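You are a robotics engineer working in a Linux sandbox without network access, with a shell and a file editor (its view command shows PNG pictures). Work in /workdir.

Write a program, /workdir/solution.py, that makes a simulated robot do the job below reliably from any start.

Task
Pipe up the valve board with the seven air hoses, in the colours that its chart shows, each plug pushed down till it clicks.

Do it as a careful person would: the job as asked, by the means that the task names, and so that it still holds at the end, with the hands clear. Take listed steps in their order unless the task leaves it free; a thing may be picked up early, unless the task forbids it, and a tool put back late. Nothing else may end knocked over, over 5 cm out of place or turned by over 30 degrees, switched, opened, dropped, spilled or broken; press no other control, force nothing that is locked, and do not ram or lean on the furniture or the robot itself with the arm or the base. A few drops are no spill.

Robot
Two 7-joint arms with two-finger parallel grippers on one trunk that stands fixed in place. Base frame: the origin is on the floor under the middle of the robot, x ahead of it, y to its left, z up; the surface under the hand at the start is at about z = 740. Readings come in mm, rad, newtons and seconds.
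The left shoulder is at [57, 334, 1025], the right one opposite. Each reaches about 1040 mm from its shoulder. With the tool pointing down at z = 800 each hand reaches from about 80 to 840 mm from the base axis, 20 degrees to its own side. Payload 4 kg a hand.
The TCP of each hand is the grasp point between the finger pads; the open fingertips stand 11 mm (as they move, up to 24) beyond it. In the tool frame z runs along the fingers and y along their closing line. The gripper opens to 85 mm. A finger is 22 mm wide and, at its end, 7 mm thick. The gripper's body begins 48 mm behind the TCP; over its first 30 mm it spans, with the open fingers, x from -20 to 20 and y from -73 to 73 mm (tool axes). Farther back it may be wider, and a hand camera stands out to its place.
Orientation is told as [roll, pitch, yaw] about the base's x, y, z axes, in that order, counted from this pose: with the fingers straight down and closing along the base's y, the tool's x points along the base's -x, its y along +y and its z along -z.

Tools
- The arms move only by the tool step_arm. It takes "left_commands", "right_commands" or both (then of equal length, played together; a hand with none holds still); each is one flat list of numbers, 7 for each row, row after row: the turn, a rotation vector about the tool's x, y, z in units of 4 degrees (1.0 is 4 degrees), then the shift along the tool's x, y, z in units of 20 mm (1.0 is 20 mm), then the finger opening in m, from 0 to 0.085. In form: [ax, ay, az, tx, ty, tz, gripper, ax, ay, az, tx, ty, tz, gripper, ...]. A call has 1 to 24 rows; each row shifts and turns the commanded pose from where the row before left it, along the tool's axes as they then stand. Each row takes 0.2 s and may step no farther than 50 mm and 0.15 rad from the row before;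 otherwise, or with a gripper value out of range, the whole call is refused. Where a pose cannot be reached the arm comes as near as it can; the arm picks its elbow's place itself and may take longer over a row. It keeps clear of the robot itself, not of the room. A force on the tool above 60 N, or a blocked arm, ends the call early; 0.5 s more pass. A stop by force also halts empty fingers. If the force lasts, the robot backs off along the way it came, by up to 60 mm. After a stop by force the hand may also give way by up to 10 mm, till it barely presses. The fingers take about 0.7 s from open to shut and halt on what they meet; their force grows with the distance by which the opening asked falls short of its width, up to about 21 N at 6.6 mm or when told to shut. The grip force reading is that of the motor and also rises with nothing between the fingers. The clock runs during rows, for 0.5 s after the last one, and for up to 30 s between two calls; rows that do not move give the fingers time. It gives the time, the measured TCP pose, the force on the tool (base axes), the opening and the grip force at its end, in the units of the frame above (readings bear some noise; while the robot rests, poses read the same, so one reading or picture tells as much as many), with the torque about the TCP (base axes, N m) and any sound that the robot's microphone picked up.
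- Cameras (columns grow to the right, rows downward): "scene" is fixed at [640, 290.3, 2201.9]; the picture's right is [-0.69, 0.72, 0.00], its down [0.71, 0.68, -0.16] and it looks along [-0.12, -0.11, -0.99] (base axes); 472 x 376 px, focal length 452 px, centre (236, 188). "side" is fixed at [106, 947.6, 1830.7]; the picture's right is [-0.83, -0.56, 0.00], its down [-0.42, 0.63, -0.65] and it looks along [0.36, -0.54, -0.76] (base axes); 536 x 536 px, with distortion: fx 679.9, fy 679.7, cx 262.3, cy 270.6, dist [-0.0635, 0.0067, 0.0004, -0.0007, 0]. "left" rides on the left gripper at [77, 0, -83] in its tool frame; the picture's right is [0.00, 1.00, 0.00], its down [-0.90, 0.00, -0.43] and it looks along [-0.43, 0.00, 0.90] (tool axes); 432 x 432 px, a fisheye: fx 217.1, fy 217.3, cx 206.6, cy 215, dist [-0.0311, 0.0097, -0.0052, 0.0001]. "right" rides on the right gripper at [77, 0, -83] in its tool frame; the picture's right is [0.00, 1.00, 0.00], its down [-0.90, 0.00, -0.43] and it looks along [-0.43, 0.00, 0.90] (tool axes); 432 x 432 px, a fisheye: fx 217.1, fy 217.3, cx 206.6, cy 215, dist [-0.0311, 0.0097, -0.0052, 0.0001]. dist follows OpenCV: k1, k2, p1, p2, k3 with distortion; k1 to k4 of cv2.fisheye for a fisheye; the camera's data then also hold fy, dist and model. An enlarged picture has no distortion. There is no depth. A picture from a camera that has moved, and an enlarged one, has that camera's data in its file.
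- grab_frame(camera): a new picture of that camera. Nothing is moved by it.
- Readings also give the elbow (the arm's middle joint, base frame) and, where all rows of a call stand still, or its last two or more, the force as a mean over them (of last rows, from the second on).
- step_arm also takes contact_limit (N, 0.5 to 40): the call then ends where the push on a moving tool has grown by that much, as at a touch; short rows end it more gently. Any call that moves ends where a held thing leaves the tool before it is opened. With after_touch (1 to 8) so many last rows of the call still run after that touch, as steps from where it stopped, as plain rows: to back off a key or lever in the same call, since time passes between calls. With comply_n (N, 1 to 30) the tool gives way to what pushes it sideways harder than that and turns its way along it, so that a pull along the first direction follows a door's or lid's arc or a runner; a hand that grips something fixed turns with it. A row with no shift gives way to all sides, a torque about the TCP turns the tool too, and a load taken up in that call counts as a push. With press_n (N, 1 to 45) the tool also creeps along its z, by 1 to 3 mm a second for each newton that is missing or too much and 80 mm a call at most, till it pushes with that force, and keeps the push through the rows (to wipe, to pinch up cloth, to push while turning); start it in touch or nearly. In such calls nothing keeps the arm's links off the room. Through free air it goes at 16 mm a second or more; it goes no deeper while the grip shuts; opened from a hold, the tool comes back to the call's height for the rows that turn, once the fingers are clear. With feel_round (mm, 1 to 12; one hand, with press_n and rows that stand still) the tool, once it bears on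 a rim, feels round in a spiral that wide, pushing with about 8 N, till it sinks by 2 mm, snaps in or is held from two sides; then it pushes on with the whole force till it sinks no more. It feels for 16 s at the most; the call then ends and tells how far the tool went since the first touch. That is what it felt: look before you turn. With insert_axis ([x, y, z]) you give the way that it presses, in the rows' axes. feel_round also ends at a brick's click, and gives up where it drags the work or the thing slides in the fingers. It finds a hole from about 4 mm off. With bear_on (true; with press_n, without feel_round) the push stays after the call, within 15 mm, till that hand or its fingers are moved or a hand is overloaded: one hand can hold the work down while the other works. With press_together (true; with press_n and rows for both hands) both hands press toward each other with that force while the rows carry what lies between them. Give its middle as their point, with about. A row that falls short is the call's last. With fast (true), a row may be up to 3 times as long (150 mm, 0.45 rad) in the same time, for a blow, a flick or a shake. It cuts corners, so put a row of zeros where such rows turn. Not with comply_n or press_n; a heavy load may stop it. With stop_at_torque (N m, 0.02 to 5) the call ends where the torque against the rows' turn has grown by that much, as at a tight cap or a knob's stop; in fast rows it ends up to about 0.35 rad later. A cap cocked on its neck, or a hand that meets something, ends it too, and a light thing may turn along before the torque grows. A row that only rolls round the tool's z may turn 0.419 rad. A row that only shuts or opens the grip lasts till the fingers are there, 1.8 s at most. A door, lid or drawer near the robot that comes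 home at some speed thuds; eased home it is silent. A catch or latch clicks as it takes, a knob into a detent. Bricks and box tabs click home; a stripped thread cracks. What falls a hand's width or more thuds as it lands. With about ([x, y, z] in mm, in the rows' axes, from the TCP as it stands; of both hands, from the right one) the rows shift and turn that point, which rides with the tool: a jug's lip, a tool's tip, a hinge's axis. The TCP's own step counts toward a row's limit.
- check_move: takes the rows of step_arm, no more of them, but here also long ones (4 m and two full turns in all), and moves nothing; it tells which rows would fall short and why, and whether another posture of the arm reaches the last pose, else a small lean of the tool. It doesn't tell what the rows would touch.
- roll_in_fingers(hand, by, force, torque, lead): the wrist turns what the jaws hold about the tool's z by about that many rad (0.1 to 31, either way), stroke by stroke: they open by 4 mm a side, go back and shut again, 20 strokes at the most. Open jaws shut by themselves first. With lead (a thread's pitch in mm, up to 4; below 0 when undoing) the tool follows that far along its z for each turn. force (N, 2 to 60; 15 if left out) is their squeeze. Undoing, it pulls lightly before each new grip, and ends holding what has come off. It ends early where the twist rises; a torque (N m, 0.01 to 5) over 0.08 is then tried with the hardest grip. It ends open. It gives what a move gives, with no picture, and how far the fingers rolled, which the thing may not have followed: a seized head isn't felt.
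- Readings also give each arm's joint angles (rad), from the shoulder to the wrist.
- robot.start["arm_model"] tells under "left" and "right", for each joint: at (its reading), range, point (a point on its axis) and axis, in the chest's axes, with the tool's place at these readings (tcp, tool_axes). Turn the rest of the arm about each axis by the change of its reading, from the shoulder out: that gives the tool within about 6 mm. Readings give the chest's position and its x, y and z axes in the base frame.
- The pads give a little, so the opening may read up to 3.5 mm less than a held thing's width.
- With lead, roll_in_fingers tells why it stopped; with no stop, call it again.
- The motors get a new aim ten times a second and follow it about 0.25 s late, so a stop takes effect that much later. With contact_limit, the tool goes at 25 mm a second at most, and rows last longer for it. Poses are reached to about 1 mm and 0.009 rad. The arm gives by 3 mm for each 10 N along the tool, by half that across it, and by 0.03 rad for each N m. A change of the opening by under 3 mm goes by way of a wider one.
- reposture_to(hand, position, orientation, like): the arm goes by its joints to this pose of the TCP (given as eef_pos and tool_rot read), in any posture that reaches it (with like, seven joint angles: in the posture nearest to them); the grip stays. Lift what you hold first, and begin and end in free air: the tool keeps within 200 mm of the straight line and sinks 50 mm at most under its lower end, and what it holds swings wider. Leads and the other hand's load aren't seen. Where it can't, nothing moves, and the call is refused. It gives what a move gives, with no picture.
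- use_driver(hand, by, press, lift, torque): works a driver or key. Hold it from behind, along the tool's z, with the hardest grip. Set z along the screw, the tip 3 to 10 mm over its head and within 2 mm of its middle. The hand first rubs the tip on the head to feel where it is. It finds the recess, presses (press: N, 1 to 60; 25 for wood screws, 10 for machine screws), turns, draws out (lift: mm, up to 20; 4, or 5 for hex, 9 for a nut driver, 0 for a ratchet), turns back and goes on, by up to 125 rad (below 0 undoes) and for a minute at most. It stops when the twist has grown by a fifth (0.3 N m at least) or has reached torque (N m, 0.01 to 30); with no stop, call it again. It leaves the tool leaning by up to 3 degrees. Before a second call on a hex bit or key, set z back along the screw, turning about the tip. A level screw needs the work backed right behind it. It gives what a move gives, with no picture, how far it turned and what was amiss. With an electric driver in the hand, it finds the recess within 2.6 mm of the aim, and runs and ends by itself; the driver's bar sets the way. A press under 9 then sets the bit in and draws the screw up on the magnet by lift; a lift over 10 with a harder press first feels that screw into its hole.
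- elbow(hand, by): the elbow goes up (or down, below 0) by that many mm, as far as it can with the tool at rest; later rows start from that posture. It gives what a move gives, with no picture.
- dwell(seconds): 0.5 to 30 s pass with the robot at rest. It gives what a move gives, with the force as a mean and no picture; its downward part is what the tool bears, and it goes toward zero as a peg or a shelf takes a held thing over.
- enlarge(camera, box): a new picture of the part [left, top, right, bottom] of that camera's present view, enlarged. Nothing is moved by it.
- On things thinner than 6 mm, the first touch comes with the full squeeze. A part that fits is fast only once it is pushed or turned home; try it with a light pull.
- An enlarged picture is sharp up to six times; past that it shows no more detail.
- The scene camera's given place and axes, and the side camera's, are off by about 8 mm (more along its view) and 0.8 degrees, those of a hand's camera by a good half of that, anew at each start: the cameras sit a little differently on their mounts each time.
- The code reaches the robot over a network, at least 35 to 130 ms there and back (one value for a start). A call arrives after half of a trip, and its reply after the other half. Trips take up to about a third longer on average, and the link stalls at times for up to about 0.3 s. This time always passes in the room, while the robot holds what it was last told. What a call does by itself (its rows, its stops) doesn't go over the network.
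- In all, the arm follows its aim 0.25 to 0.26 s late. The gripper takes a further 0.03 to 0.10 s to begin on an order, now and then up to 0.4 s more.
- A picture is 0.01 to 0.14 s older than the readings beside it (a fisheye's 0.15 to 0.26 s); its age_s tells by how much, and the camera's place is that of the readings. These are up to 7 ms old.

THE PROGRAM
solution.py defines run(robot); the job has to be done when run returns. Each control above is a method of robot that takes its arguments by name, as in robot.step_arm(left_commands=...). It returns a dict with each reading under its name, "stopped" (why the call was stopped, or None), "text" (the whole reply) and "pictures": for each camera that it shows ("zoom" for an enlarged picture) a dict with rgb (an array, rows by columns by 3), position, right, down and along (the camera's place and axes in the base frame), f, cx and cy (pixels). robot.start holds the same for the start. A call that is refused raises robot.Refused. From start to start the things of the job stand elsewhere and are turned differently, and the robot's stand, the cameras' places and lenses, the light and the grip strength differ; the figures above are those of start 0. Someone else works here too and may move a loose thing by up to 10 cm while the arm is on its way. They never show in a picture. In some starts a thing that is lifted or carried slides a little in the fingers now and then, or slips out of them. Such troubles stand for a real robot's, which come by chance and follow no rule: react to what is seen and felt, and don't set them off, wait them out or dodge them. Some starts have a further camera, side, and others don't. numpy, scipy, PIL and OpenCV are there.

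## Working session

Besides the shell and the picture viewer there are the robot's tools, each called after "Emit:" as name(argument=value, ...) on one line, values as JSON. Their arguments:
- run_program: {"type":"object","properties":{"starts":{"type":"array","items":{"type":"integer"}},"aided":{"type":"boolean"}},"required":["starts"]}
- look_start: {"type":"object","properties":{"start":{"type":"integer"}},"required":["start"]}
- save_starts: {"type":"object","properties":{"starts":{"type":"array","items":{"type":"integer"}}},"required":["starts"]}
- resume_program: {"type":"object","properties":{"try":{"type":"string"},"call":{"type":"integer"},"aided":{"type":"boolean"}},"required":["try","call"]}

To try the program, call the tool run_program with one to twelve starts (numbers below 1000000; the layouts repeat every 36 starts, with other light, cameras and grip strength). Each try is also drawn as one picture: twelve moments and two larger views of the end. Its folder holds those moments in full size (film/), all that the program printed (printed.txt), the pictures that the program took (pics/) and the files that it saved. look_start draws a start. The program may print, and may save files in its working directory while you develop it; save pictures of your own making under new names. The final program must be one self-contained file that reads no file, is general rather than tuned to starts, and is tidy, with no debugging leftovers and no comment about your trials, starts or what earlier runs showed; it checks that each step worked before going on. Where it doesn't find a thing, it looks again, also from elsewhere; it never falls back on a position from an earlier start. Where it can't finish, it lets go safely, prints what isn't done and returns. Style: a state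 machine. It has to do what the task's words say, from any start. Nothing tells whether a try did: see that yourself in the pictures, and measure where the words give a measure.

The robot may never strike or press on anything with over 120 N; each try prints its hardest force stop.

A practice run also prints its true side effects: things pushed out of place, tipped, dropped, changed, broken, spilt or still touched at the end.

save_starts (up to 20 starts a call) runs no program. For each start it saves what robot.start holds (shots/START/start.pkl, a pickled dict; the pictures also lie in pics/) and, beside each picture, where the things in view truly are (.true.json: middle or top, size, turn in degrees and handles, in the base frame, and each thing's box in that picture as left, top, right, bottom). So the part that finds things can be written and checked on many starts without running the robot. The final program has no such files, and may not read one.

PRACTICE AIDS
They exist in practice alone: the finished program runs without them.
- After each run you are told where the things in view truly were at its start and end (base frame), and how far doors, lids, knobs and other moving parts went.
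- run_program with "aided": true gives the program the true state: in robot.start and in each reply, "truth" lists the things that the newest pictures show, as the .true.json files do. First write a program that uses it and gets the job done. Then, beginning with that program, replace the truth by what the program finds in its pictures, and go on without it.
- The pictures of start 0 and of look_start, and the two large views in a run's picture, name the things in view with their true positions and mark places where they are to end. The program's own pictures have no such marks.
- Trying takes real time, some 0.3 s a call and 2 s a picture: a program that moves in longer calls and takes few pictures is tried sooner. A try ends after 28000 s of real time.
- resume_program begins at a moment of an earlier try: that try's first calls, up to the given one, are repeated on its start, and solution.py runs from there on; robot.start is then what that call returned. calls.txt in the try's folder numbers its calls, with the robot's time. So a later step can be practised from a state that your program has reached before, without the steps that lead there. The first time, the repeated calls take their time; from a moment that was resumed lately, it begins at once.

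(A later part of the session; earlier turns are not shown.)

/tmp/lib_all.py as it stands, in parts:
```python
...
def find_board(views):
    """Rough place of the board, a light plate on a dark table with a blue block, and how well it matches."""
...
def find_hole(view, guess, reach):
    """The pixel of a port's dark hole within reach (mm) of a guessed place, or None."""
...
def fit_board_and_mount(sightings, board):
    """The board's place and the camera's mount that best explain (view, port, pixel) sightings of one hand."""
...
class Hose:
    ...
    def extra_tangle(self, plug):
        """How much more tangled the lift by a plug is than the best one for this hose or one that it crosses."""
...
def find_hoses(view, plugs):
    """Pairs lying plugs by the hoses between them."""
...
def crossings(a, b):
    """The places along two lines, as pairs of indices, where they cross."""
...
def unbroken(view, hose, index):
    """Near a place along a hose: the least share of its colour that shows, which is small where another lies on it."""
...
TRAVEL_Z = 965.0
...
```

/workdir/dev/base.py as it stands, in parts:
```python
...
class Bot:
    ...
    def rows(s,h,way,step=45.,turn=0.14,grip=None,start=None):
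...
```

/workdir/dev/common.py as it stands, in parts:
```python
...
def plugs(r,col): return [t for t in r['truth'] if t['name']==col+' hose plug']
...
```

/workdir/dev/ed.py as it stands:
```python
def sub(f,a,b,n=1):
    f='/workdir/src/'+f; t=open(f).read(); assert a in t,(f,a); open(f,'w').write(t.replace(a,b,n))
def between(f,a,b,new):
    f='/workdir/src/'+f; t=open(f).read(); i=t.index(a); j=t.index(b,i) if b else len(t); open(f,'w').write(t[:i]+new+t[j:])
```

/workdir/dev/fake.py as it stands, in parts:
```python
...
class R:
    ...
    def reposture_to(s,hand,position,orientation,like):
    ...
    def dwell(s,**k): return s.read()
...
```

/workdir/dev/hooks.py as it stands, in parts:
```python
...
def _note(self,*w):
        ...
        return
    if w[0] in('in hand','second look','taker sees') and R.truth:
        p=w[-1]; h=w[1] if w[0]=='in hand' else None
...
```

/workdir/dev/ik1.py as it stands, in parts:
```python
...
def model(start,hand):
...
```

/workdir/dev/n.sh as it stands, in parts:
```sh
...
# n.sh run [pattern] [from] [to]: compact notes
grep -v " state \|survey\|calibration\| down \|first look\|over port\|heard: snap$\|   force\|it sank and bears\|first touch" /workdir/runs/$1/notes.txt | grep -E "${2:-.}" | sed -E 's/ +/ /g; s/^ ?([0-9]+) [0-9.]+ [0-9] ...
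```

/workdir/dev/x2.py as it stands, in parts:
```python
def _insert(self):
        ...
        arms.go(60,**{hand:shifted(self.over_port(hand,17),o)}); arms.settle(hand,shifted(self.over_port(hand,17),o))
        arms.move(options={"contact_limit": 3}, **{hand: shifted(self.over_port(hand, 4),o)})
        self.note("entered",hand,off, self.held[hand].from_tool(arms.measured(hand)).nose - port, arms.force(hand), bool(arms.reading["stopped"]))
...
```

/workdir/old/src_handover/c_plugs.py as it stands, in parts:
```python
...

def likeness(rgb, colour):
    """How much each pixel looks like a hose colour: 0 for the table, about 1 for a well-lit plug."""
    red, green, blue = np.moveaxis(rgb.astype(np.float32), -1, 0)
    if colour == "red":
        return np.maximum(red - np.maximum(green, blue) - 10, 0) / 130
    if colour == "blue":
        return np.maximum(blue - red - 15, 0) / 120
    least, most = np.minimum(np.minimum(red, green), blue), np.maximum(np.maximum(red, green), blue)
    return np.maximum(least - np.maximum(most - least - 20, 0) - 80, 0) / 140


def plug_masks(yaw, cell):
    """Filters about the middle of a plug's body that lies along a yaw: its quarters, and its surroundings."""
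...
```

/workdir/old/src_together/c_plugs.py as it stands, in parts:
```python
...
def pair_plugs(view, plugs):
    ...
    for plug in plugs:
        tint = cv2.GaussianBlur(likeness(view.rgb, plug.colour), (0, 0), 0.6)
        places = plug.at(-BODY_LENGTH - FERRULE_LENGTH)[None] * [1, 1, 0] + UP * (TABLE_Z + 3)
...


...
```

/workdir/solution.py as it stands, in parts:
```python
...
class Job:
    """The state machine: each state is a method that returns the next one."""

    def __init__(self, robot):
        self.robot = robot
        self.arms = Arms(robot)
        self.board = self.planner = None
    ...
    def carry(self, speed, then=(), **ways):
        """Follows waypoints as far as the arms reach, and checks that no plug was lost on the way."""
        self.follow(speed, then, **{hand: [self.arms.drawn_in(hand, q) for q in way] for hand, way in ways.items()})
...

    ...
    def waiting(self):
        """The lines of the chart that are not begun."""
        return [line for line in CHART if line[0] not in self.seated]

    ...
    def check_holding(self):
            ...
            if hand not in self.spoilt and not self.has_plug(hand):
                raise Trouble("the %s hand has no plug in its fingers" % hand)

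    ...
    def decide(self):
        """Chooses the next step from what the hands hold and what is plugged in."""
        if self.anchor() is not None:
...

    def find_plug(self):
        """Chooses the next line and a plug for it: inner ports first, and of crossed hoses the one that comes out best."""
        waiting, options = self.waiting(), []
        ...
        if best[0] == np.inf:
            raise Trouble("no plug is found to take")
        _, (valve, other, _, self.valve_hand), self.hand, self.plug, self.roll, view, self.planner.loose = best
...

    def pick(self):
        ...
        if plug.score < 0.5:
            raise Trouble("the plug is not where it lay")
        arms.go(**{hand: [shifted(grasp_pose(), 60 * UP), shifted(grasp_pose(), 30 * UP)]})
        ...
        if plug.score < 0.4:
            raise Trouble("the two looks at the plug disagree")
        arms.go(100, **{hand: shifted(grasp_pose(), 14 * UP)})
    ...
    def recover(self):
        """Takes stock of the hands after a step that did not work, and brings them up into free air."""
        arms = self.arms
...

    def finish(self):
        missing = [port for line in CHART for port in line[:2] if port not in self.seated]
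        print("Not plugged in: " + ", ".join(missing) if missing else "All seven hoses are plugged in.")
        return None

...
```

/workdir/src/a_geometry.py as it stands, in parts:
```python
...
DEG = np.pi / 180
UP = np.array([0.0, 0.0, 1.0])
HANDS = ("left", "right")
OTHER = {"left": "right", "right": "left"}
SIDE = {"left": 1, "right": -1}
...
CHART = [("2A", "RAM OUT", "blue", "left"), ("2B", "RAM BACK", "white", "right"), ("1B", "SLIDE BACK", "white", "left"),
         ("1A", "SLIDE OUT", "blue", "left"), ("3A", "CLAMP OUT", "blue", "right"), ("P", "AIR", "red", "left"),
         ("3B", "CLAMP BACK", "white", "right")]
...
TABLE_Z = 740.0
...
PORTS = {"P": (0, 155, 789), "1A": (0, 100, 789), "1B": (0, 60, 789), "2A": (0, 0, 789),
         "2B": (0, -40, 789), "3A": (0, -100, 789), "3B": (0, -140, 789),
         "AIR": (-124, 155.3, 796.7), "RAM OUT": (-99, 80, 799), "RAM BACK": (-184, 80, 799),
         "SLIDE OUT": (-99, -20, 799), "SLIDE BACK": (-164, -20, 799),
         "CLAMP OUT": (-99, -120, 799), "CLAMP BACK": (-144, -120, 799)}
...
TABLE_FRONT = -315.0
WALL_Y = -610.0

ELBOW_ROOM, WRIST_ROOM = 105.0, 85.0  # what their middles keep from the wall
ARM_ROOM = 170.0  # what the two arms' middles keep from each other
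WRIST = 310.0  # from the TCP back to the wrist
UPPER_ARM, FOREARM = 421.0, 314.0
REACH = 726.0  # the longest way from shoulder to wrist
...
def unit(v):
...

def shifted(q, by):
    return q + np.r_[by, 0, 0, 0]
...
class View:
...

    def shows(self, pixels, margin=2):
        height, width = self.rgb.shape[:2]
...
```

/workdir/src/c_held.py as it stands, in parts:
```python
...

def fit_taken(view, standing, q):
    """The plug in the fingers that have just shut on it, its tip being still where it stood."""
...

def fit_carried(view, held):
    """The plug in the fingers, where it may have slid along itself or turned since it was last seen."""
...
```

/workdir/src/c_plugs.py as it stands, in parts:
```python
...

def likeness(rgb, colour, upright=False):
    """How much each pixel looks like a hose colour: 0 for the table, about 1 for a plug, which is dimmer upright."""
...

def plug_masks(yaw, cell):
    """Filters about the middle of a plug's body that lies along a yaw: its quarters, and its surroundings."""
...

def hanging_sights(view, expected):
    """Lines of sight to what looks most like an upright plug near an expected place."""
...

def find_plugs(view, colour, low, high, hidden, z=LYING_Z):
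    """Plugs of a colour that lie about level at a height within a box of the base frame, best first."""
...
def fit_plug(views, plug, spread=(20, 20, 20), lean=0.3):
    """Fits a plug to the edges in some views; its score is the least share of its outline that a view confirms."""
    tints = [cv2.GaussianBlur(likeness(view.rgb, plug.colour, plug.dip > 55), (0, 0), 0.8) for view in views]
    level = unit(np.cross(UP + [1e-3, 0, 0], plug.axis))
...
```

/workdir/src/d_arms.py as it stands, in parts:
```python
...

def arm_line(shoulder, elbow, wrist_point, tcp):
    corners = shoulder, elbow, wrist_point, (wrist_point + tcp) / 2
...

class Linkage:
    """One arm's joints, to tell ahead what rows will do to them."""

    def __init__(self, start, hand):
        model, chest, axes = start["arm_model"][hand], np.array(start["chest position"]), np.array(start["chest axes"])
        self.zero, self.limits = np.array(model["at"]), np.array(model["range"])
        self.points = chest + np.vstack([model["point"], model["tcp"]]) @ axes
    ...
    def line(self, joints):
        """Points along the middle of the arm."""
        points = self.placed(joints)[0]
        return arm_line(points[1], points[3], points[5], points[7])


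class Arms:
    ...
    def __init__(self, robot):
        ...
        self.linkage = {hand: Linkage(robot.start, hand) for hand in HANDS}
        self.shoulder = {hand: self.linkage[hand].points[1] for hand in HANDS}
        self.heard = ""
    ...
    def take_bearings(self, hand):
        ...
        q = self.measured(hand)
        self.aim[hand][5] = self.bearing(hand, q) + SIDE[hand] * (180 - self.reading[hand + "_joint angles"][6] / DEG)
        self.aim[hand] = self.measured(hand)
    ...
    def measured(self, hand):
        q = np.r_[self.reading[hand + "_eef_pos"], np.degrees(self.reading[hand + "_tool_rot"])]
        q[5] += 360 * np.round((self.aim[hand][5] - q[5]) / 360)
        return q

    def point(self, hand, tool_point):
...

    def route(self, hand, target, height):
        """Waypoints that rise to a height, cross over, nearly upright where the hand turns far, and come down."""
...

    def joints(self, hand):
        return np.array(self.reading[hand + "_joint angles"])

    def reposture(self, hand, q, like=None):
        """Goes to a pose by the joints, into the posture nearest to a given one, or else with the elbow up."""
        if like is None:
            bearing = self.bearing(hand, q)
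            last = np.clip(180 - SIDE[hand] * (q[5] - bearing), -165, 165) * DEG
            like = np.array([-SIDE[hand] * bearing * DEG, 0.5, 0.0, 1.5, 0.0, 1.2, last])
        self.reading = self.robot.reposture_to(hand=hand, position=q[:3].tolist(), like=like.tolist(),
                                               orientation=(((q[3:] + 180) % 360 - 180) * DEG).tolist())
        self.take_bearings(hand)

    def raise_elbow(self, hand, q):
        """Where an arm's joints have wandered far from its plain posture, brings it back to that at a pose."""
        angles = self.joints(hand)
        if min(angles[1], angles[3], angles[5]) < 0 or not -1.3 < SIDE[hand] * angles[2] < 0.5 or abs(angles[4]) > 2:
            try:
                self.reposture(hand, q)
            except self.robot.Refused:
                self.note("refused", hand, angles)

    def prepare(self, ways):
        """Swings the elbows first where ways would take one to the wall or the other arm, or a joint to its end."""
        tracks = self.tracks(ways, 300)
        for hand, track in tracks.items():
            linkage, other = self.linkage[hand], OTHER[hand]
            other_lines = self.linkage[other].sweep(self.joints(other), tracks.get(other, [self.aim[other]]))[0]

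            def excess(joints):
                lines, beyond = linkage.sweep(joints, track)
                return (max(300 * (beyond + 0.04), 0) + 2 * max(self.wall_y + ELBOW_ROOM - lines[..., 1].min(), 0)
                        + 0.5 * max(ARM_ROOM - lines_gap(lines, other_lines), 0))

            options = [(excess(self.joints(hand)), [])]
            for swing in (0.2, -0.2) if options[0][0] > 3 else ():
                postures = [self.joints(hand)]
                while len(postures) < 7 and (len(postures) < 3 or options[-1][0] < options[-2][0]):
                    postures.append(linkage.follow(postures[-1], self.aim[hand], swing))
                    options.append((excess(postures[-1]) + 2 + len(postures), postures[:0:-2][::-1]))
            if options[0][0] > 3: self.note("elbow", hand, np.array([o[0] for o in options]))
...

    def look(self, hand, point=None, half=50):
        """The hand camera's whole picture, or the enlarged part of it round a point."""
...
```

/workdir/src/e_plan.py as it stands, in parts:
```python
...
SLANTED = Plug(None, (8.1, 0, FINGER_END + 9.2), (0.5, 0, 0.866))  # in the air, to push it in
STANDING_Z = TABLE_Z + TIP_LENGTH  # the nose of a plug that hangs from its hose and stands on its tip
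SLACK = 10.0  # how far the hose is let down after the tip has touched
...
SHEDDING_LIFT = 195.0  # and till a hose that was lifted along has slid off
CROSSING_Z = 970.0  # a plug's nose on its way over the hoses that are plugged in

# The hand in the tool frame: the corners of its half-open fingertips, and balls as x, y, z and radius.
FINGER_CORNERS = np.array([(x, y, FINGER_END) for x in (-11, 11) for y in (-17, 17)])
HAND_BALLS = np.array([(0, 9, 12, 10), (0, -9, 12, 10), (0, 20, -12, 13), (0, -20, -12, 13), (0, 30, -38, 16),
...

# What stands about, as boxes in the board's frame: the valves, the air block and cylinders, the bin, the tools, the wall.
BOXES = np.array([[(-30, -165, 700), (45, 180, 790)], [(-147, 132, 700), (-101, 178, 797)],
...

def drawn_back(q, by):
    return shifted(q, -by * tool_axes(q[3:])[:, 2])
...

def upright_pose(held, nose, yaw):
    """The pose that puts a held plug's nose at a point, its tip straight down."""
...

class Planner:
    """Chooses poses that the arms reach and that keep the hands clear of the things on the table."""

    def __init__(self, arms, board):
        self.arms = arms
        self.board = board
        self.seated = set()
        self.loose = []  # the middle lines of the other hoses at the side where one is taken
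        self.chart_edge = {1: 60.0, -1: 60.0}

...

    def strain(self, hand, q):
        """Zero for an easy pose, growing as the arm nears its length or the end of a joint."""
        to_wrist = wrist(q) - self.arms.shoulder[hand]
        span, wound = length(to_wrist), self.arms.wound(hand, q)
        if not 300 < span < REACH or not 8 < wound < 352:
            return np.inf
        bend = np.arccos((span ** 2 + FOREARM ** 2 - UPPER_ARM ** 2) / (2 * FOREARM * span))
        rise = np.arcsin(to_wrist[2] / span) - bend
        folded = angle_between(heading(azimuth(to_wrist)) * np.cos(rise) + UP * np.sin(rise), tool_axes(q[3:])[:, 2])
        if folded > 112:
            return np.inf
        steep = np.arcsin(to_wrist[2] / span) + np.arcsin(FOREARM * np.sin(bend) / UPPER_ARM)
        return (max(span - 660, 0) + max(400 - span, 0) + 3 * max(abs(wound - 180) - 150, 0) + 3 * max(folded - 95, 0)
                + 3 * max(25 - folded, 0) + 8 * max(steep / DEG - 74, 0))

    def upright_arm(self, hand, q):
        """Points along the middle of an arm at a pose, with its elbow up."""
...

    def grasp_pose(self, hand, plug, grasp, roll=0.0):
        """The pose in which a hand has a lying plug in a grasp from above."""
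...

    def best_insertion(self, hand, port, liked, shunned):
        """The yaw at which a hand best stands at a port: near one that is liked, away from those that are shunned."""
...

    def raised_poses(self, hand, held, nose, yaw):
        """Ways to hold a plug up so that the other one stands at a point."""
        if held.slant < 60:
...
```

```bash
cd /workdir; cat > /tmp/e.py <<'E'
from ed import *
# geometry
sub('a_geometry.py','''ELBOW_ROOM, WRIST_ROOM = 105.0, 85.0  # what their middles keep from the wall
ARM_ROOM = 170.0  # what the two arms' middles keep from each other
''','''WRIST_ROOM = 85.0  # what the wrist's middle keeps from the wall
''')
sub('a_geometry.py','''def shifted(q, by):''','''def pose_of(position, axes, yaw):
    """The pose for a TCP and the tool's axes, its yaw on the turn nearest to a given one."""
    angles = Rotation.from_matrix(axes * [-1, 1, -1]).as_euler("xyz", degrees=True)
    return on_turn(np.r_[position, angles], yaw)


def on_turn(q, yaw):
    return np.r_[q[:5], q[5] + 360 * np.round((yaw - q[5]) / 360)]


def at_height(q, z):
    return np.r_[q[:2], z, q[3:]]


def drawn_back(q, by):
    return shifted(q, -by * tool_axes(q[3:])[:, 2])


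def shifted(q, by):''')
sub('a_geometry.py','''    def shows(self, pixels''','''    def rays(self):
        """For an enlarged picture: the line of sight of each pixel."""
        pixels = np.dstack(np.meshgrid(*map(np.arange, self.rgb.shape[1::-1]))) + 0.5
        return unit(np.dstack([(pixels - self.centre) / self.focal, np.ones(self.rgb.shape[:2])]) @ self.axes.T)

    def shows(self, pixels''')
# arms
between('d_arms.py','def arm_line(','class Linkage:','')
sub('d_arms.py','''        points = self.placed(joints)[0]
        return arm_line(points[1], points[3], points[5], points[7])
''','''        points = self.placed(joints)[0]
        corners = points[1], points[3], points[5], (points[5] + points[7]) / 2
        return np.vstack([np.linspace(a, b, 6) for a, b in zip(corners, corners[1:])])
''')
sub('d_arms.py','''"""One arm's joints, to tell ahead what rows will do to them."""''','''"""One arm's joints."""''')
sub('d_arms.py','''        self.zero, self.limits = np.array(model["at"]), np.array(model["range"])''','''        self.zero = np.array(model["at"])''')
sub('d_arms.py','self.linkage[hand].points[1] for','self.linkage[hand].shoulder for')
sub('d_arms.py','''        q = np.r_[self.reading[hand + "_eef_pos"], np.degrees(self.reading[hand + "_tool_rot"])]
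        q[5] += 360 * np.round((self.aim[hand][5] - q[5]) / 360)
        return q
''','''        return on_turn(np.r_[self.reading[hand + "_eef_pos"], np.degrees(self.reading[hand + "_tool_rot"])], self.aim[hand][5])
''')
sub('d_arms.py','self.reading[hand + "_joint angles"][6]','self.joints(hand)[6]')
between('d_arms.py','    def route(self','    def look(self','''    def joints(self, hand):
        return np.array(self.reading[hand + "_joint angles"])

    def swing(self, hand, q):
        """Goes through free air to a pose by the joints, ending with the elbow up; where that is refused, by rows."""
        like = self.linkage[hand].follow(self.linkage[hand].plain(q), q)
        if np.abs(like - self.joints(hand)).max() < 0.03:
            return
        try:
            self.reading = self.robot.reposture_to(hand=hand, position=q[:3].tolist(), like=like.tolist(),
                                                   orientation=(((q[3:] + 180) % 360 - 180) * DEG).tolist())
        except self.robot.Refused as refusal:
            self.note("refused", hand, q, refusal)
            self.go(160, **{hand: [self.drawn_in(hand, step) for step in np.linspace(self.aim[hand], q, 7)[1:]]})
        self.take_bearings(hand)
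        if self.reading["stopped"] or length(self.aim[hand][:3] - q[:3]) > 20:
            raise Trouble("the %s arm did not get to its pose" % hand)

    def travel(self, hand, q, height):
        """Rises to a height, crosses over, by the joints where the hand turns far, and comes down to a pose."""
        start, end = (self.drawn_in(hand, at_height(p, max(p[2], height))) for p in (self.aim[hand], q))
        if length(end[3:] - start[3:]) < 35:
            return self.go(**{hand: [start, end, q]})
        if start[2] > self.aim[hand][2] + 5:
            self.go(**{hand: start})
        self.swing(hand, end)
        if end[2] > q[2]:
            self.go(**{hand: q})

    def part(self):
        """Moves the hands apart where the arms have come too near each other; a low hand goes no lower."""
        a, b = (self.linkage[hand].line(self.joints(hand)) for hand in HANDS)
        i, j = np.unravel_index(np.linalg.norm(a[:, None] - b, axis=2).argmin(), (len(a), len(b)))
        for hand in sorted(HANDS, key=lambda hand: -self.aim[hand][2]):
            q = shifted(self.aim[hand], 45 * SIDE[hand] * unit(a[i] - b[j]))
            self.move(100, **{hand: self.drawn_in(hand, at_height(q, max(q[2], min(self.aim[hand][2], 1000))))})

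    def wait(self, seconds):
        self.reading = self.robot.dwell(seconds=seconds)

''')
# planner
between('e_plan.py','STANDING_Z =','CROSSING_Z','''TRAVEL_Z = 985.0  # an empty hand on its way over the board
''')
sub('e_plan.py','''
# The hand in the tool frame''','''
# The station is where a plug hangs to be taken. Its nose and the hands' yaws there, for the left hand at the valve:
STATION = np.array([485.0, 30.0, 945.0])
VALVE_YAW, CYLINDER_YAW = 280.0, 15.0
HOISTED = 55.0  # how much higher the plug hangs while the other hand notes what lies behind the station
HOLDING_PITCH = 55.0  # of a hand that holds a plug by its body, so that the hose leaves it downward without a kink

# The hand in the tool frame''')
between('e_plan.py','def drawn_back(q, by):','def upright_pose','')
sub('e_plan.py','''class Planner:''','''def viewing_poses(plug, yaw):
    """Two poses side by side from which a hand sees a hanging plug clear of its fingers."""
    return [pose(plug.nose + 125 * UP - 80 * heading(yaw) + aside * heading(yaw + 90), -40, yaw) for aside in (-60, 60)]


def taking_pose(plug, yaw):
    """The pose near a yaw that has a hanging plug in the slanted grasp, leaning with it."""
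    lean = np.clip(np.arctan2(plug.axis @ heading(yaw), -plug.axis[2]) / DEG, -25, 25)
    roll = np.clip(np.arcsin(plug.axis @ heading(yaw + 90)), -0.35, 0.35)
    axes = turn(heading(yaw) * roll) @ tool_axes([0, -SLANTED.slant - lean, yaw])
    return pose_of(plug.at(-10) - axes @ SLANTED.at(-10), axes, yaw)


class Planner:''')
sub('e_plan.py','''        self.loose = []  # the middle lines of the other hoses at the side where one is taken
''','')
between('e_plan.py','    def strain(self','    def grasp_pose','''    def strain(self, hand, q):
        """Zero for an easy pose, growing as the arm nears its length, the end of a joint or a dead point."""
        span = self.arms.stretch(hand, q)
        _, lean, _, _, twist, fold, spin = self.arms.linkage[hand].plain(q) / DEG
        if not 300 < span < REACH or not 8 < self.arms.wound(hand, q) < 352 or fold > 113 or max(abs(twist), abs(spin)) > 172:
            return np.inf
        return (max(span - 660, 0) + max(400 - span, 0) + 3 * max(abs(spin) - 150, 0) + 3 * max(fold - 95, 0)
                + 3 * max(25 - fold, 0) + 8 * max(16 - lean, 0))

    def meeting(self, hand, q, other_q):
        """Zero while the two arms and hands at their poses keep well apart, growing as they near each other."""
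        linkages = self.arms.linkage[hand], self.arms.linkage[OTHER[hand]]
        a, b = (linkage.line(linkage.plain(p)) for linkage, p in zip(linkages, (q, other_q)))
        return 1.5 * max(215 - np.linalg.norm(a[:, None] - b, axis=2).min(), 0) + 5 * max(35 - hands_gap(q, other_q), 0)

''')
between('e_plan.py','    def grasp_pose','    def best_insertion','''    def grasp_pose(self, hand, plug, roll):
        """The pose in which a hand has a lying plug by its body."""
        askew = np.clip(plug.dip, -10, 24)
        q = pose(plug.nose, askew - plug.dip, azimuth(-plug.axis), BY_BODY.nose + [0.08 * abs(askew), 0, 0], roll)
        corners = q[:3] + FINGER_CORNERS @ tool_axes(q[3:]).T
        q[2] += max(np.max(self.board.floor(corners) + 0.8 - corners[:, 2]), 0)
        q = self.arms.unwound(hand, q)
        wound = self.arms.wound(hand, q)
        q[5] += SIDE[hand] * (np.clip(wound, 14, 346) - wound)
        return q

    def best_grasp(self, hand, plug):
        """The cost and the roll of the best way to take a lying plug."""
        options = []
        for roll in (0, 5, -5, 10, -10, 14, -14):
            q = self.grasp_pose(hand, plug, roll)
            room = self.room(q)
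            cost = 0.5 * self.strain(hand, shifted(q, 25 * UP)) + 4 * abs(roll) + 5 * max(12 - room, 0)
            options.append((cost if room > -3 else np.inf, roll))
        return min(options)

''')
between('e_plan.py','\n    def raised_poses',None,'')
# vision of the hanging plug
between('c_plugs.py','def likeness(','def plug_masks','''def likeness(rgb, colour):
    """How much each pixel looks like a hose colour: 0 for the table, about 1 for a plug."""
    red, green, blue = np.moveaxis(rgb.astype(np.float32), -1, 0)
    if colour == "red":
        return np.maximum(red - np.maximum(green, blue) - 10, 0) / 130
    if colour == "blue":
        return np.maximum(blue - red - 15, 0) / 120
    least, most = np.minimum(np.minimum(red, green), blue), np.maximum(np.maximum(red, green), blue)
    return np.maximum(least - np.maximum(most - least - 20, 0) - 80, 0) / 140


''')
between('c_plugs.py','def hanging_sights','def find_plugs','')
sub('c_plugs.py','likeness(view.rgb, plug.colour, plug.dip > 55)','likeness(view.rgb, plug.colour)')
between('c_held.py','def fit_taken','def fit_carried','')
E
PYTHONPATH=$PYTHONPATH:dev python3 /tmp/e.py
cat > src/c_hanging.py <<'E'


def novelty(view, before):
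    """How much each pixel of an enlarged view differs from an earlier view from about the same place: 0 to 1."""
    behind = view.sample(before.rgb.astype(np.float32), before.project(view.position + 350 * view.rays()))
    change = np.linalg.norm(cv2.GaussianBlur(np.log((view.rgb + 20.0) / (behind + 20)), (0, 0), 0.8), axis=2)
    return (change / (change + 0.15)).astype(np.float32)


def hanging_sights(view, tint, expected):
    """Lines of sight to what looks most like an upright plug near an expected place."""
    sight = unit(expected.middle - view.position)
    up, right = np.mgrid[-36:33:1.0, -100:100:1.0]
    across = unit(np.cross(UP, sight))
    grid = expected.middle + up[..., None] * np.cross(sight, across) + right[..., None] * across
    pixels = view.project(grid)
    tint = view.sample(tint, pixels) * view.shows(pixels)
    score = np.max([plug_scores(tint, cell, (-24, -12, 0, 12, 24))[0] for cell in (0.9, 1.1, 1.3)], axis=0)
    peaks = np.argwhere((score == cv2.dilate(score, np.ones((11, 11), np.uint8))) & (score > 0.03))
    return sorted(((score[i, j], unit(grid[i, j] - view.position)) for i, j in peaks), key=lambda sight: -sight[0])[:5]


def find_hanging(views, befores, expected):
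    """The plug that has come to hang near an expected place, by the crossing of its sights in two views."""
    tints, guesses = [novelty(view, before) for view, before in zip(views, befores)], []
    for (a, one), (b, other) in itertools.product(*(hanging_sights(view, tint, expected) for view, tint in zip(views, tints))):
        steps = np.linalg.lstsq(np.c_[one, -other], views[1].position - views[0].position, rcond=None)[0]
        ends = views[0].position + steps[0] * one, views[1].position + steps[1] * other
        middle = np.mean(ends, axis=0)
        off = (middle - expected.middle) / [150, 150, 35]
        guesses.append((a + b - length(ends[0] - ends[1]) / 15 - off @ off, middle))
    guesses.sort(key=lambda guess: -guess[0])
    return best_fit(views, [expected.shifted(middle - expected.middle) for _, middle in guesses[:4]] or [expected])
E
cat > src/f_job.py <<'E'


class Job:
    """The state machine: each state is a method that returns the next one.

    A plug can only be pushed home in the slanted grasp, and that is only to be had in the air. So one hand lifts a hose
    by a plug, the other takes the plug that hangs down, they change places, and the first takes its plug anew.
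    """

    def __init__(self, robot):
        self.robot = robot
        self.arms = Arms(robot)
        self.board = self.planner = None
        self.calibrated = False
        self.seated, self.skipped = set(), set()
        self.line = None  # the line of the chart that is in work
        self.held = {}  # for each hand that holds a plug: where the plug is in its tool frame
        self.fit = []  # the hands whose grasp is fit for pushing in, the upper one first
        self.hand = self.hose = self.plug = self.view = None  # what the next state works with
        self.yaws = self.escort = None
        self.missed = []  # places where a lying plug was not got
        self.shunned = {}  # for a port: the yaws at which a plug did not go in
        self.failed = None  # the state that did not work last
        self.troubles = self.failed_takes = 0

    def run(self):
        state = self.decide
        while state:
            self.note("state", state.__name__)
            try:
                state = state()
            except Trouble as trouble:
                print("Trouble in %s: %s" % (state.__name__, trouble))
                self.note("TROUBLE", trouble)
                self.failed, state = state, self.recover

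    def note(self, *words):
        pass

    # What is done and what is held

    @property
    def valve_hand(self):
        return self.line[3]

    @property
    def anchored(self):
        """Whether the hose in work is plugged into its valve."""
        return self.line is not None and self.line[0] in self.seated

    def waiting(self):
        """The lines of the chart that are not begun."""
        return [line for line in CHART if line[0] not in self.seated | self.skipped]

    def has_plug(self, hand):
        return 11 < self.arms.opening(hand) < 15

    def check_holding(self):
        for hand in self.held:
            if not self.has_plug(hand):
                raise Trouble("the %s hand has no plug in its fingers" % hand)

    def nose(self, hand):
        return self.held[hand].from_tool(self.arms.measured(hand)).nose

    def look_in_hand(self, hand):
        """Where a hand's camera sees its plug."""
        return fit_carried(self.arms.look(hand, self.arms.point(hand, self.held[hand].middle)), self.held[hand])

    def check_sliding(self, hand):
        """Looks whether a plug has moved in the fingers since its taking, and if so notes where it is now."""
        before, now = self.held[hand], self.look_in_hand(hand)
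        slid = now.score > 0.55 and (length(now.middle - before.middle) > 3 or abs(now.slant - before.slant) > 7)
        if slid:
            self.held[hand] = now.centred()
        self.note("in hand", hand, "SLID" if slid else "", now)

    # Poses and moves

    def side_pose(self, hand, x, y, z, pitch, yaw):
        """A pose in the board's frame, given for the left hand and mirrored for the right."""
        return self.arms.drawn_in(hand, pose(self.board.to_base([x, SIDE[hand] * y, z]), pitch, SIDE[hand] * yaw))

    def station_yaw(self, hand):
        return SIDE[self.valve_hand] * (VALVE_YAW if hand == self.valve_hand else CYLINDER_YAW)

    def holding_pose(self, hand, higher=0.0):
        """The pose in which a hand lets the free plug hang at the station; after a miss it turns the hose a little."""
        held, yaw = self.held[hand], self.station_yaw(hand)
        pitch = -held.slant
        if held.slant > 60:
            pitch, yaw = HOLDING_PITCH, yaw - SIDE[self.valve_hand] * 180
        q = pose(np.zeros(3), pitch, yaw + SIDE[hand] * (0, 20, 40)[self.failed_takes % 3])
        return shifted(q, STATION * [1, SIDE[self.valve_hand], 1] + higher * UP - dangling(held, q).nose)

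    def upright(self, hand, nose):
        return upright_pose(self.held[hand], nose, self.yaws[hand])

    def carry(self, speed, **ways):
        """Follows waypoints as far as the arms reach, and checks that no plug was lost on the way."""
        self.arms.go(speed, **{hand: [self.arms.drawn_in(hand, q) for q in way] for hand, way in ways.items()})
        self.check_holding()

    def rest(self, hand, stand=0):
        """Brings an empty hand to one of three stands from which it overlooks the table at its side."""
        x, y, yaw = ((-130, 390, 90), (-190, 330, 115), (-70, 360, 65))[stand % 3]
        q = self.side_pose(hand, x, y, TRAVEL_Z, -5, yaw)
        if self.arms.aim[hand][2] < TRAVEL_Z - 20:
            self.arms.go(**{hand: self.arms.drawn_in(hand, at_height(self.arms.aim[hand], TRAVEL_Z))})
        self.arms.swing(hand, q)

    def close_on(self, hand, plug):
        self.arms.set_grip(hand, 0)
        self.held[hand] = plug.to_tool(self.arms.measured(hand)).centred()
        self.check_holding()

    def let_go(self, hand, opening, back=0.0):
        self.arms.set_grip(hand, opening)
        self.held.pop(hand, None)
        self.fit = [other for other in self.fit if other != hand]
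        if back:
            self.arms.go(120, **{hand: self.arms.drawn_in(hand, drawn_back(self.arms.aim[hand], back))})

    # Looking for hoses

    def survey(self, hand):
        """Looks over the table at one hand's side: gives the view and the loose hoses, with which lie on which."""
        arms, side = self.arms, SIDE[hand]
        self.rest(hand, self.troubles)
        view = arms.look(hand)
        self.planner.note_chart(view, side)

        def hidden(grid):
            x, y, _ = np.moveaxis(self.board.to_board(grid), 2, 0)
            behind = x > np.where(np.abs(y) < 200, 50, self.planner.chart_edge[side])
            return self.board.covers(grid) | behind | (x < TABLE_FRONT) | (np.abs(y) > 590) | ~view.past_fingers(grid)

        middle = self.board.to_base([-130, side * 340, 0])[:2]
        hoses = find_hoses(view, [plug for colour in COLOURS for plug in find_plugs(view, colour, middle - 250, middle + 250, hidden)])
        for a, b in itertools.combinations(hoses, 2):
            for i, j in crossings(a, b)[:4] if a.colour != b.colour else ():
                near = arms.look(hand, a.line[i], 36)
                under = unbroken(near, a, i) < unbroken(near, b, j)
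                a.weave.append((i, under, b))
                b.weave.append((j, not under, a))
        self.note("survey", hand, self.planner.chart_edge, [(h.colour, len(h.plugs), "".join("OU"[int(u)] for _, u, _ in sorted(h.weave, key=lambda c: c[0]))) for h in hoses])
        return view, hoses

    def clutter(self, view, plug):
        """The share of the table under the fingers that other plugs and hoses cover, if a plug is taken by its body."""
        along, across = np.meshgrid(np.arange(-12, 12.1, 1.5), np.r_[-19:-9:1.5, 10:20:1.5])
        level = unit(plug.axis * [1, 1, 0])
        spots = plug.middle + along[..., None] * level + across[..., None] * np.cross(UP, level)
        tints = [view.sample(likeness(view.rgb, colour), view.project(spots)) for colour in COLOURS]
        return float(np.mean((np.max(tints, axis=0) > 0.25) & ~self.board.covers(spots)))

    def was_missed(self, plug):
        return sum(length(place - plug.middle) < 15 for place in self.missed)

    # States

    def decide(self):
        """Chooses the next step from what the hands hold and what is plugged in."""
        if not self.calibrated:
            return self.locate_board
        if self.troubles > 9 or self.anchored and not self.fit:
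            return self.lay_down if self.held else self.skip_line
        if self.anchored:
            return self.bring_to_cylinder
        if not self.held:
            return self.find_plug if self.waiting() else self.finish
        if self.failed_takes > 3 or not all(map(self.has_plug, self.held)):
            return self.lay_down
        if len(self.held) == 1:
            return self.hang
        return self.bring_to_valve if self.fit == [OTHER[self.valve_hand], self.valve_hand] else self.change_places

    def locate_board(self):
        arms = self.arms
        for hand in HANDS if self.troubles else ():
            arms.travel(hand, pose([380 + 60 * (self.troubles % 3), SIDE[hand] * 200, 1100], 0, SIDE[hand] * 30), TRAVEL_Z)
        self.board, match = find_board([arms.look(hand) for hand in HANDS])
        self.note("board", self.board.origin, self.board.yaw, match)
        self.planner = Planner(arms, self.board, self.seated)
        arms.wall_y = self.board.origin[1] + WALL_Y
        for hand in sorted(HANDS, key=lambda hand: -SIDE[hand] * arms.aim[hand][1]):
            self.rest(hand)
        return self.calibrate

    def calibrate(self):
        """Each hand looks at the ports from three sides; that gives the board's place and how its camera sits."""
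        arms, boards = self.arms, []
        for hand in HANDS:
            sightings = []
            for x, y, z, pitch, yaw in ((-170, 50, 930, 0, 170), (-100, 0, 890, 50, 90), (-40, 30, 920, -20, 40)):
                q = self.side_pose(hand, x, y, z, pitch, yaw)
                q[5] += arms.bearing(hand, q) if pitch < 0 else 0
                arms.travel(hand, arms.drawn_in(hand, q), 890)
                view = arms.look(hand)
                holes = {port: find_hole(view, self.board.port(port), 15) for port in PORTS}
                sightings += [(view, port, pixel) for port, pixel in holes.items() if pixel is not None]
            self.rest(hand)
            if len(sightings) < 12:
                raise Trouble("too few ports are seen")
            board, arms.mount[hand], error = fit_board_and_mount(sightings, self.board)
            self.note("calibration", hand, len(sightings), board.origin, board.yaw, arms.mount[hand][0], error)
            boards.append(np.r_[board.origin[:2], board.yaw, board.origin[2]])
        if length(boards[0] - boards[1]) > 5:
            raise Trouble("the two hands see the board at different places")
        self.board = self.planner.board = Board(*np.mean(boards, axis=0))
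        self.calibrated, self.troubles = True, 0
        return self.decide

    def find_plug(self):
        """Chooses the next line and a plug for it: inner ports first, and of crossed hoses the one that comes out best."""
        waiting, options = self.waiting(), []
        self.line, self.failed_takes = waiting[0], 0
        self.rest(OTHER[self.valve_hand])
        for hand in (self.valve_hand, OTHER[self.valve_hand]):
            view, hoses = self.survey(hand)
            for hose, (rank, line) in itertools.product(hoses, enumerate(waiting)):
                for plug in hose.plugs if hose.colour == line[2] else ():
                    cost = self.planner.best_grasp(hand, plug)[0] + 300 * self.clutter(view, plug) + 50 * max(0.7 - plug.score, 0)
                    cost += 150 * (len(hose.plugs) < 2) + 100 * self.was_missed(plug)
                    cost += 50 * hose.extra_tangle(plug) - 40 * bool(hose.weave) + 200 * (hand != line[3])
                    cost += 30 * rank + sum(300 for inner in waiting[:rank] if inner[3] == line[3])
                    options.append((cost, line, hand, hose, plug, view))
            best = min(options, key=lambda option: option[0], default=[np.inf])
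            if best[0] < 120:
                break
        if best[0] == np.inf:
            raise Trouble("no plug is found to take")
        _, self.line, self.hand, self.hose, self.plug, self.view = best
        self.note("way", round(best[0]), self.line[0], self.plug, self.hand, self.clutter(self.view, self.plug))
        crowded = self.clutter(self.view, self.plug) > 0.33 or self.was_missed(self.plug)
        return self.spread if crowded and self.troubles < 7 and self.failed != self.spread else self.pick

    def spread(self):
        """Drags a hose by a free part of it, so that its plug comes clear of what lies beside it."""
        arms, hand, options = self.arms, self.hand, []
        line = self.hose.line if self.plug is self.hose.plugs[0] else self.hose.line[::-1]
        for i in range(14, 44, 2):
            way = unit((line[i - 1] - line[i + 1]) * [1, 1, 0])
            piece = Plug(self.hose.colour, np.r_[line[i, :2], TABLE_Z + 2] + way * BODY_LENGTH / 2, way)
            wished = self.board.to_board(line[i] + 70 * unit((line[i] - self.plug.middle) * [1, 1, 0]))
            limits = np.sort([[-280, SIDE[hand] * 235, 0], [20, SIDE[hand] * 520, 2000]], axis=0)
            goal = np.clip(wished, *limits)
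            cost, roll = self.planner.best_grasp(hand, piece)
            cost += 400 * self.clutter(self.view, piece) + 2 * i + length(goal - wished)
            options.append((cost, self.planner.grasp_pose(hand, piece, roll), (self.board.to_base(goal) - line[i]) * [1, 1, 0]))
        cost, q, drag = min(options, key=lambda option: option[0])
        self.note("spread", cost, q, drag)
        if cost == np.inf:
            raise Trouble("the hose cannot be reached")
        self.troubles += 1
        arms.grip[hand] = 18.0
        arms.travel(hand, shifted(q, 14 * UP), 900)
        arms.move(options={"contact_limit": 6}, **{hand: q})
        arms.set_grip(hand, 0)
        pinched = arms.opening(hand) > 0.7
        if pinched:
            arms.go(60, **{hand: [arms.drawn_in(hand, shifted(q, by)) for by in (12 * UP, drag + 12 * UP, drag + 7 * UP)]})
        self.let_go(hand, 18, back=60)
        if not pinched:
            raise Trouble("the hose was missed")
        return self.decide

    def pick(self):
        """Looks closely at a lying plug from two places, takes it by its body and lifts it."""
        arms, hand, plug = self.arms, self.hand, self.plug
        roll = self.planner.best_grasp(hand, plug)[1]
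        planned = self.planner.grasp_pose(hand, plug, roll)

        def above(height):
            return shifted(on_turn(self.planner.grasp_pose(hand, plug, roll), planned[5]), height * UP)

        aside = unit(np.cross(UP, plug.axis))
        aside *= np.sign(aside @ (arms.shoulder[hand] - plug.nose))
        arms.grip[hand] = 21.0
        arms.travel(hand, arms.drawn_in(hand, shifted(planned, 85 * UP + 65 * aside)), 900)
        views = [arms.look(hand, plug.middle, 60)]
        sight = (self.view.position - plug.middle) / (self.view.position - plug.middle)[2]
        guesses = [plug.dipped(dip).shifted(sight * rise) for rise, dip in ((0, 0), (4, 15), (10, 0), (14, 20), (25, 30))]
        self.missed.append(plug.middle)
        plug = best_fit(views, guesses, spread=(20, 20, 5), lean=0.1).grounded(self.board, views[-1].position)
        self.note("first look", plug)
        if plug.score < 0.5:
            raise Trouble("the plug is not where it lay")
        arms.go(**{hand: [above(60), above(30)]})
        views.append(arms.look(hand, plug.middle))
        plug = best_fit(views, [plug, plug.dipped(0).grounded(self.board, views[0].position)])
        plug = plug.grounded(self.board, views[-1].position)
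        self.note("second look", plug)
        if plug.score < 0.4:
            raise Trouble("the two looks at the plug disagree")
        arms.go(100, **{hand: above(14)})
        arms.settle(hand, above(14))
        arms.move(options={"contact_limit": 6}, **{hand: above(0)})
        self.note("down", above(0), arms.measured(hand) - above(0), arms.force(hand), bool(arms.reading["stopped"]))
        if arms.measured(hand)[2] > above(5)[2]:
            raise Trouble("a finger has come down on something")
        self.close_on(hand, plug)
        self.carry(120, **{hand: [shifted(arms.aim[hand], 120 * UP)]})
        self.missed.pop()
        return self.decide

    def hang(self):
        """Lifts the held plug till the other one hangs free and any hose lifted along has slid off; then to the station."""
        arms, (holder,) = self.arms, self.held
        hoisted = arms.drawn_in(holder, self.holding_pose(holder, HOISTED))
        if arms.aim[holder][2] < hoisted[2] - 120:
            self.rest(OTHER[holder])
            arms.swing(holder, arms.drawn_in(holder, np.r_[arms.aim[holder][:2], hoisted[2:]]))
        arms.swing(holder, hoisted)
        self.check_holding()
        return self.take

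    def change_places(self):
        """The lower hand goes up with its plug and the upper one comes down past it; unless that sits well, it lets go."""
        arms = self.arms
        giver, holder = sorted(HANDS, key=lambda hand: -arms.aim[hand][2])
        start, yaw = dict(arms.aim), self.station_yaw(giver)
        end = {holder: self.holding_pose(holder, HOISTED)}
        place = dangling(self.held[holder], end[holder]).nose + 25 * UP - 20 * heading(yaw)
        apart = unit(heading(self.station_yaw(holder)) - heading(yaw))
        rolls = self.held[giver].slant > 60
        end[giver] = pose(place, -min(self.held[giver].slant, HOLDING_PITCH), yaw, self.held[giver].nose)
        ways = {holder: [], giver: []}
        for share in np.linspace(0, 1, 13)[1:]:
            for hand, out in ((holder, -90), (giver, 130)):
                ways[hand].append(shifted(start[hand] + share * (end[hand] - start[hand]), out * np.sin(np.pi * share) * apart))
            if rolls:
                ways[giver][-1] = rolled(ways[giver][-1], start[giver], end[giver], share)
        self.carry(160, **ways)
        if giver in self.fit:
            self.fit = [holder, giver]
            return self.decide
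        self.let_go(giver, 45, back=60)
        return self.take

    def take(self):
        """The free hand looks from two sides at the station, before and after the free plug is let down to it."""
        arms, (holder,) = self.arms, self.held
        hand, lowered = OTHER[holder], self.holding_pose(holder)
        expected, befores = dangling(self.held[holder], lowered), []
        looks = viewing_poses(expected, self.station_yaw(hand))[::SIDE[self.valve_hand] * (1 if hand != self.valve_hand else -1)]
        self.failed_takes += 1
        arms.grip[hand] = 60.0
        arms.swing(hand, looks[0])
        for q in looks:
            self.carry(150, **{hand: [q]})
            befores.append(arms.look(hand, expected.middle, 90))
        self.carry(50, **{holder: [lowered]})
        for _ in range(8):
            arms.wait(2.0)
            views = [arms.look(hand, expected.middle, 90) for _ in range(3)]
            motion = max(np.sum(novelty(view, views[0]) > 0.5) for view in views[1:])
            self.note("motion", motion)
            if motion < 30:
                break
        self.carry(150, **{hand: [looks[0]]})
        self.hand, self.plug = hand, find_hanging([arms.look(hand, expected.middle, 90), views[-1]], befores, expected)
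        self.note("expected", expected)
        self.note("taker sees", self.plug)
        if self.plug.score < 0.5:
            raise Trouble("no plug is seen to hang at the station")
        return self.grip_hanging

    def grip_hanging(self):
        """Shuts the fingers on the hanging plug and checks how it sits in them."""
        arms, hand, plug = self.arms, self.hand, self.plug
        q = taking_pose(plug, self.station_yaw(hand))
        if angle_between(plug.to_tool(q).axis, SLANTED.axis) > 10 or self.planner.strain(hand, q) == np.inf:
            raise Trouble("the plug does not hang well for taking")
        arms.grip[hand] = 32.0
        near = shifted(drawn_back(q, 40), -15 * heading(q[5]))
        self.carry(120, **{hand: [shifted(near, 30 * UP - 30 * heading(q[5])), near]})
        self.carry(60, **{hand: [q]})
        arms.settle(hand, q)
        self.close_on(hand, plug)
        seen = self.look_in_hand(hand)
        self.note("in hand", hand, "expected", self.held[hand])
        self.note("in hand", hand, "taken", seen)
        self.held[hand] = seen.centred()
        if seen.score < 0.55 or length(seen.middle - SLANTED.middle) > 4.5 or abs(seen.slant - SLANTED.slant) > 11:
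            raise Trouble("the plug does not sit well in the fingers")
        self.fit.append(hand)
        self.failed_takes = 0
        self.carry(80, **{hand: [shifted(arms.aim[hand], 30 * UP)]})
        return self.decide

    def bring_to_valve(self):
        """Brings the lower plug over its valve while the other hand holds the hose up and away."""
        self.hand, name = self.valve_hand, self.line[0]
        port, other = self.board.port(name), OTHER[self.valve_hand]
        yaw = self.planner.best_insertion(self.hand, name, SIDE[self.hand] * 270, self.shunned.get(name, ()))
        escort, other_yaw = self.planner.best_escort(self.hand, name, yaw)
        self.yaws = {self.hand: yaw, other: other_yaw}
        self.note("line", name, self.hand, round(yaw), round(other_yaw), escort)
        for speed, places in ((160, [np.r_[place[:2], CROSSING_Z] for place in (self.nose(self.hand), port)]), (100, [port + 20 * UP])):
            self.carry(speed, **{hand: [self.upright(hand, place + (hand == other) * escort) for place in places] for hand in HANDS})
        self.check_sliding(self.hand)
        return self.enter

    def bring_to_cylinder(self):
        (hand,) = self.fit
        self.hand, name = hand, self.line[1]
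        port = self.board.port(name)
        toward_valve = azimuth(self.board.port(self.line[0]) - port)
        self.yaws[hand] = self.planner.best_insertion(hand, name, toward_valve, self.shunned.get(name, ()))
        self.note("cylinder", name, round(self.yaws[hand]), round(toward_valve))
        self.carry(140, **{hand: [self.upright(hand, port + 150 * UP)]})
        self.carry(80, **{hand: [self.upright(hand, port + 20 * UP)]})
        self.check_sliding(hand)
        return self.enter

    def enter(self):
        """Sets the plug's tip into its port, by feel where it meets the rim; a hose that lies over the port is brushed aside."""
        arms, hand, name = self.arms, self.hand, self.line[self.anchored]
        port = self.board.port(name)
        self.shunned.setdefault(name, []).append(self.yaws[hand])
        for brushing in (None, 180, 90):
            if brushing:
                side = port + 18 * heading(self.yaws[hand] + brushing)
                self.carry(40, **{hand: [shifted(arms.aim[hand], (port + 25 * UP - self.nose(hand)) * UP)]})
                self.check_sliding(hand)
                places = side + 25 * UP, side + 14 * UP, 1.5 * port - 0.5 * side + 14 * UP, port + 15 * UP
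                self.carry(40, **{hand: [self.upright(hand, place) for place in places]})
            arms.settle(hand, self.upright(hand, port + 16 * UP), within=0.5)
            arms.move(options={"contact_limit": 3}, **{hand: self.upright(hand, port + 4 * UP)})
            self.note("entered", name, self.nose(hand) - port, arms.force(hand), bool(arms.reading["stopped"]))
            if self.nose(hand)[2] > port[2] + 8:
                arms.feel_down(hand, 6, 6)
                self.note("felt", name, self.nose(hand) - port)
            self.check_holding()
            off = self.nose(hand) - port
            if "snap" in arms.heard or off[2] < 8.5 and length(off[:2]) < 6:
                return self.push_home
        raise Trouble("the plug does not find " + name)

    def push_home(self):
        """Pushes the plug down till it clicks; where it binds, tilts it a little about its tip and pushes again."""
        arms, hand, name = self.arms, self.hand, self.line[self.anchored]
        port, start, tip = self.board.port(name), arms.measured(hand), self.held[hand].at(TIP_LENGTH)
        pivot, inward = arms.point(hand, tip), unit((arms.shoulder[hand] - port) * [1, 1, 0])
        for tilt in (0, 7, -7):
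            if tilt and "snap" not in arms.heard:
                arms.move(20, **{hand: [start, pose(pivot, start[4] + tilt, start[5], tip, start[3])]})
            if "snap" not in arms.heard:
                way = 4 * inward + (port - 15 * UP - self.nose(hand)) * UP
                arms.move(options={"contact_limit": 24}, **{hand: shifted(arms.measured(hand), way)})
                self.note("pushed", name, tilt, self.nose(hand) - port, arms.heard, arms.force(hand))
            if "snap" in arms.heard:
                self.seated.add(name)
                self.troubles, self.missed, self.failed = 0, [], None
                self.line = None if name == self.line[1] else self.line
                return self.release
        raise Trouble("the plug does not click into " + name)

    def release(self):
        arms, hand = self.arms, self.hand
        arms.move(**{hand: arms.measured(hand)})
        self.note("peek")
        self.let_go(hand, 24)
        back = shifted(drawn_back(arms.aim[hand], 70), -15 * heading(arms.aim[hand][5]))
        way = [drawn_back(arms.aim[hand], 35), back, at_height(back, TRAVEL_Z)]
        arms.go(50, options={"contact_limit": 4}, **{hand: [arms.drawn_in(hand, q) for q in way]})
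        self.rest(hand)
        self.note("peek")
        return self.decide

    def lay_down(self):
        """Lays the hose on the table at a hand's side, or its free end beside its valve, and lets go of it."""
        arms = self.arms
        if len(self.held) == 2:
            self.let_go(min(HANDS, key=lambda hand: arms.aim[hand][2]), 45, back=60)
        (hand,) = self.held
        self.rest(OTHER[hand])
        if not self.anchored:
            arms.travel(hand, self.side_pose(hand, -20, 330, 1130, 0, 90), 1280)
            arms.go(120, **{hand: self.side_pose(hand, -220, 330, 830, 0, 90)})
        arms.move(options={"contact_limit": 3}, **{hand: at_height(arms.aim[hand], TABLE_Z + (90 if self.anchored else 30))})
        self.let_go(hand, 45, back=60)
        return self.decide

    def skip_line(self):
        self.skipped.add(self.line[0])
        self.line, self.troubles, self.missed = None, 0, []
        return self.decide

    def recover(self):
        """Takes stock of the hands after a step that did not work, and brings them up into free air."""
        arms = self.arms
        self.troubles += 1
        if self.troubles > 14 or self.troubles > 3 and not self.calibrated:
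            return self.finish
        if "other arm" in arms.reading["text"]:
            arms.part()
        by_height = sorted(self.held, key=lambda hand: arms.aim[hand][2])
        loose = [hand for hand in by_height if not self.has_plug(hand)]
        if len(self.held) == 2 and not loose and self.failed in (self.grip_hanging, self.change_places, self.bring_to_valve):
            loose = by_height[:1]
        for hand in loose:
            if len(self.held) == 2 or not 0.7 < arms.opening(hand) < 15:
                self.let_go(hand, 45, back=60)
        self.fit = [hand for hand in self.fit if self.has_plug(hand)]
        for hand in set(HANDS) - set(self.held):
            if arms.aim[hand][2] < TRAVEL_Z - 20:
                arms.go(100, **{hand: arms.drawn_in(hand, drawn_back(arms.aim[hand], 50))})
        rise = max((TRAVEL_Z - arms.aim[hand][2] for hand in self.held), default=0)
        if rise > 20:
            arms.go(100, **{hand: arms.drawn_in(hand, shifted(arms.aim[hand], rise * UP)) for hand in self.held})
        return self.decide

    def finish(self):
        for hand in HANDS if self.board else ():
            try:
                if hand in self.held:
                    self.let_go(hand, 45, back=45)
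                self.rest(hand)
            except Trouble as trouble:
                print("The %s hand could not be drawn clear: %s" % (hand, trouble))
        missing = [port for line in CHART for port in line[:2] if port not in self.seated]
        print("Not plugged in: " + ", ".join(missing) if missing else "All seven hoses are plugged in.")
        return None


def run(robot):
    Job(robot).run()
E
cat > /tmp/e.py <<'E'
from ed import *
sub('e_plan.py','''    def __init__(self, arms, board):
        self.arms = arms
        self.board = board
        self.seated = set()
''','''    def __init__(self, arms, board, seated):
        self.arms = arms
        self.board = board
        self.seated = seated
''')
sub('e_plan.py','''class Planner:''','''def rolled(q, start, end, share):
    """A pose with the axes that a hand has on its way between two poses half a turn apart, rolling about its fingers."""
    roll = np.array([0, 0, -np.sign(end[5] - start[5]) * np.pi])
    first, last = tool_axes(start[3:]), tool_axes(end[3:]) @ turn(-roll)
    return pose_of(q[:3], first @ turn(share * turn_vector(first.T @ last)) @ turn(share * roll), q[5])


class Planner:''')
E
PYTHONPATH=$PYTHONPATH:dev python3 /tmp/e.py; git -C /workdir status 2>/dev/null | head -1; ls src
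```

```text
a_geometry.py
b_board.py
c_hanging.py
c_held.py
c_plugs.py
c_runs.py
d_arms.py
e_plan.py
f_job.py
```

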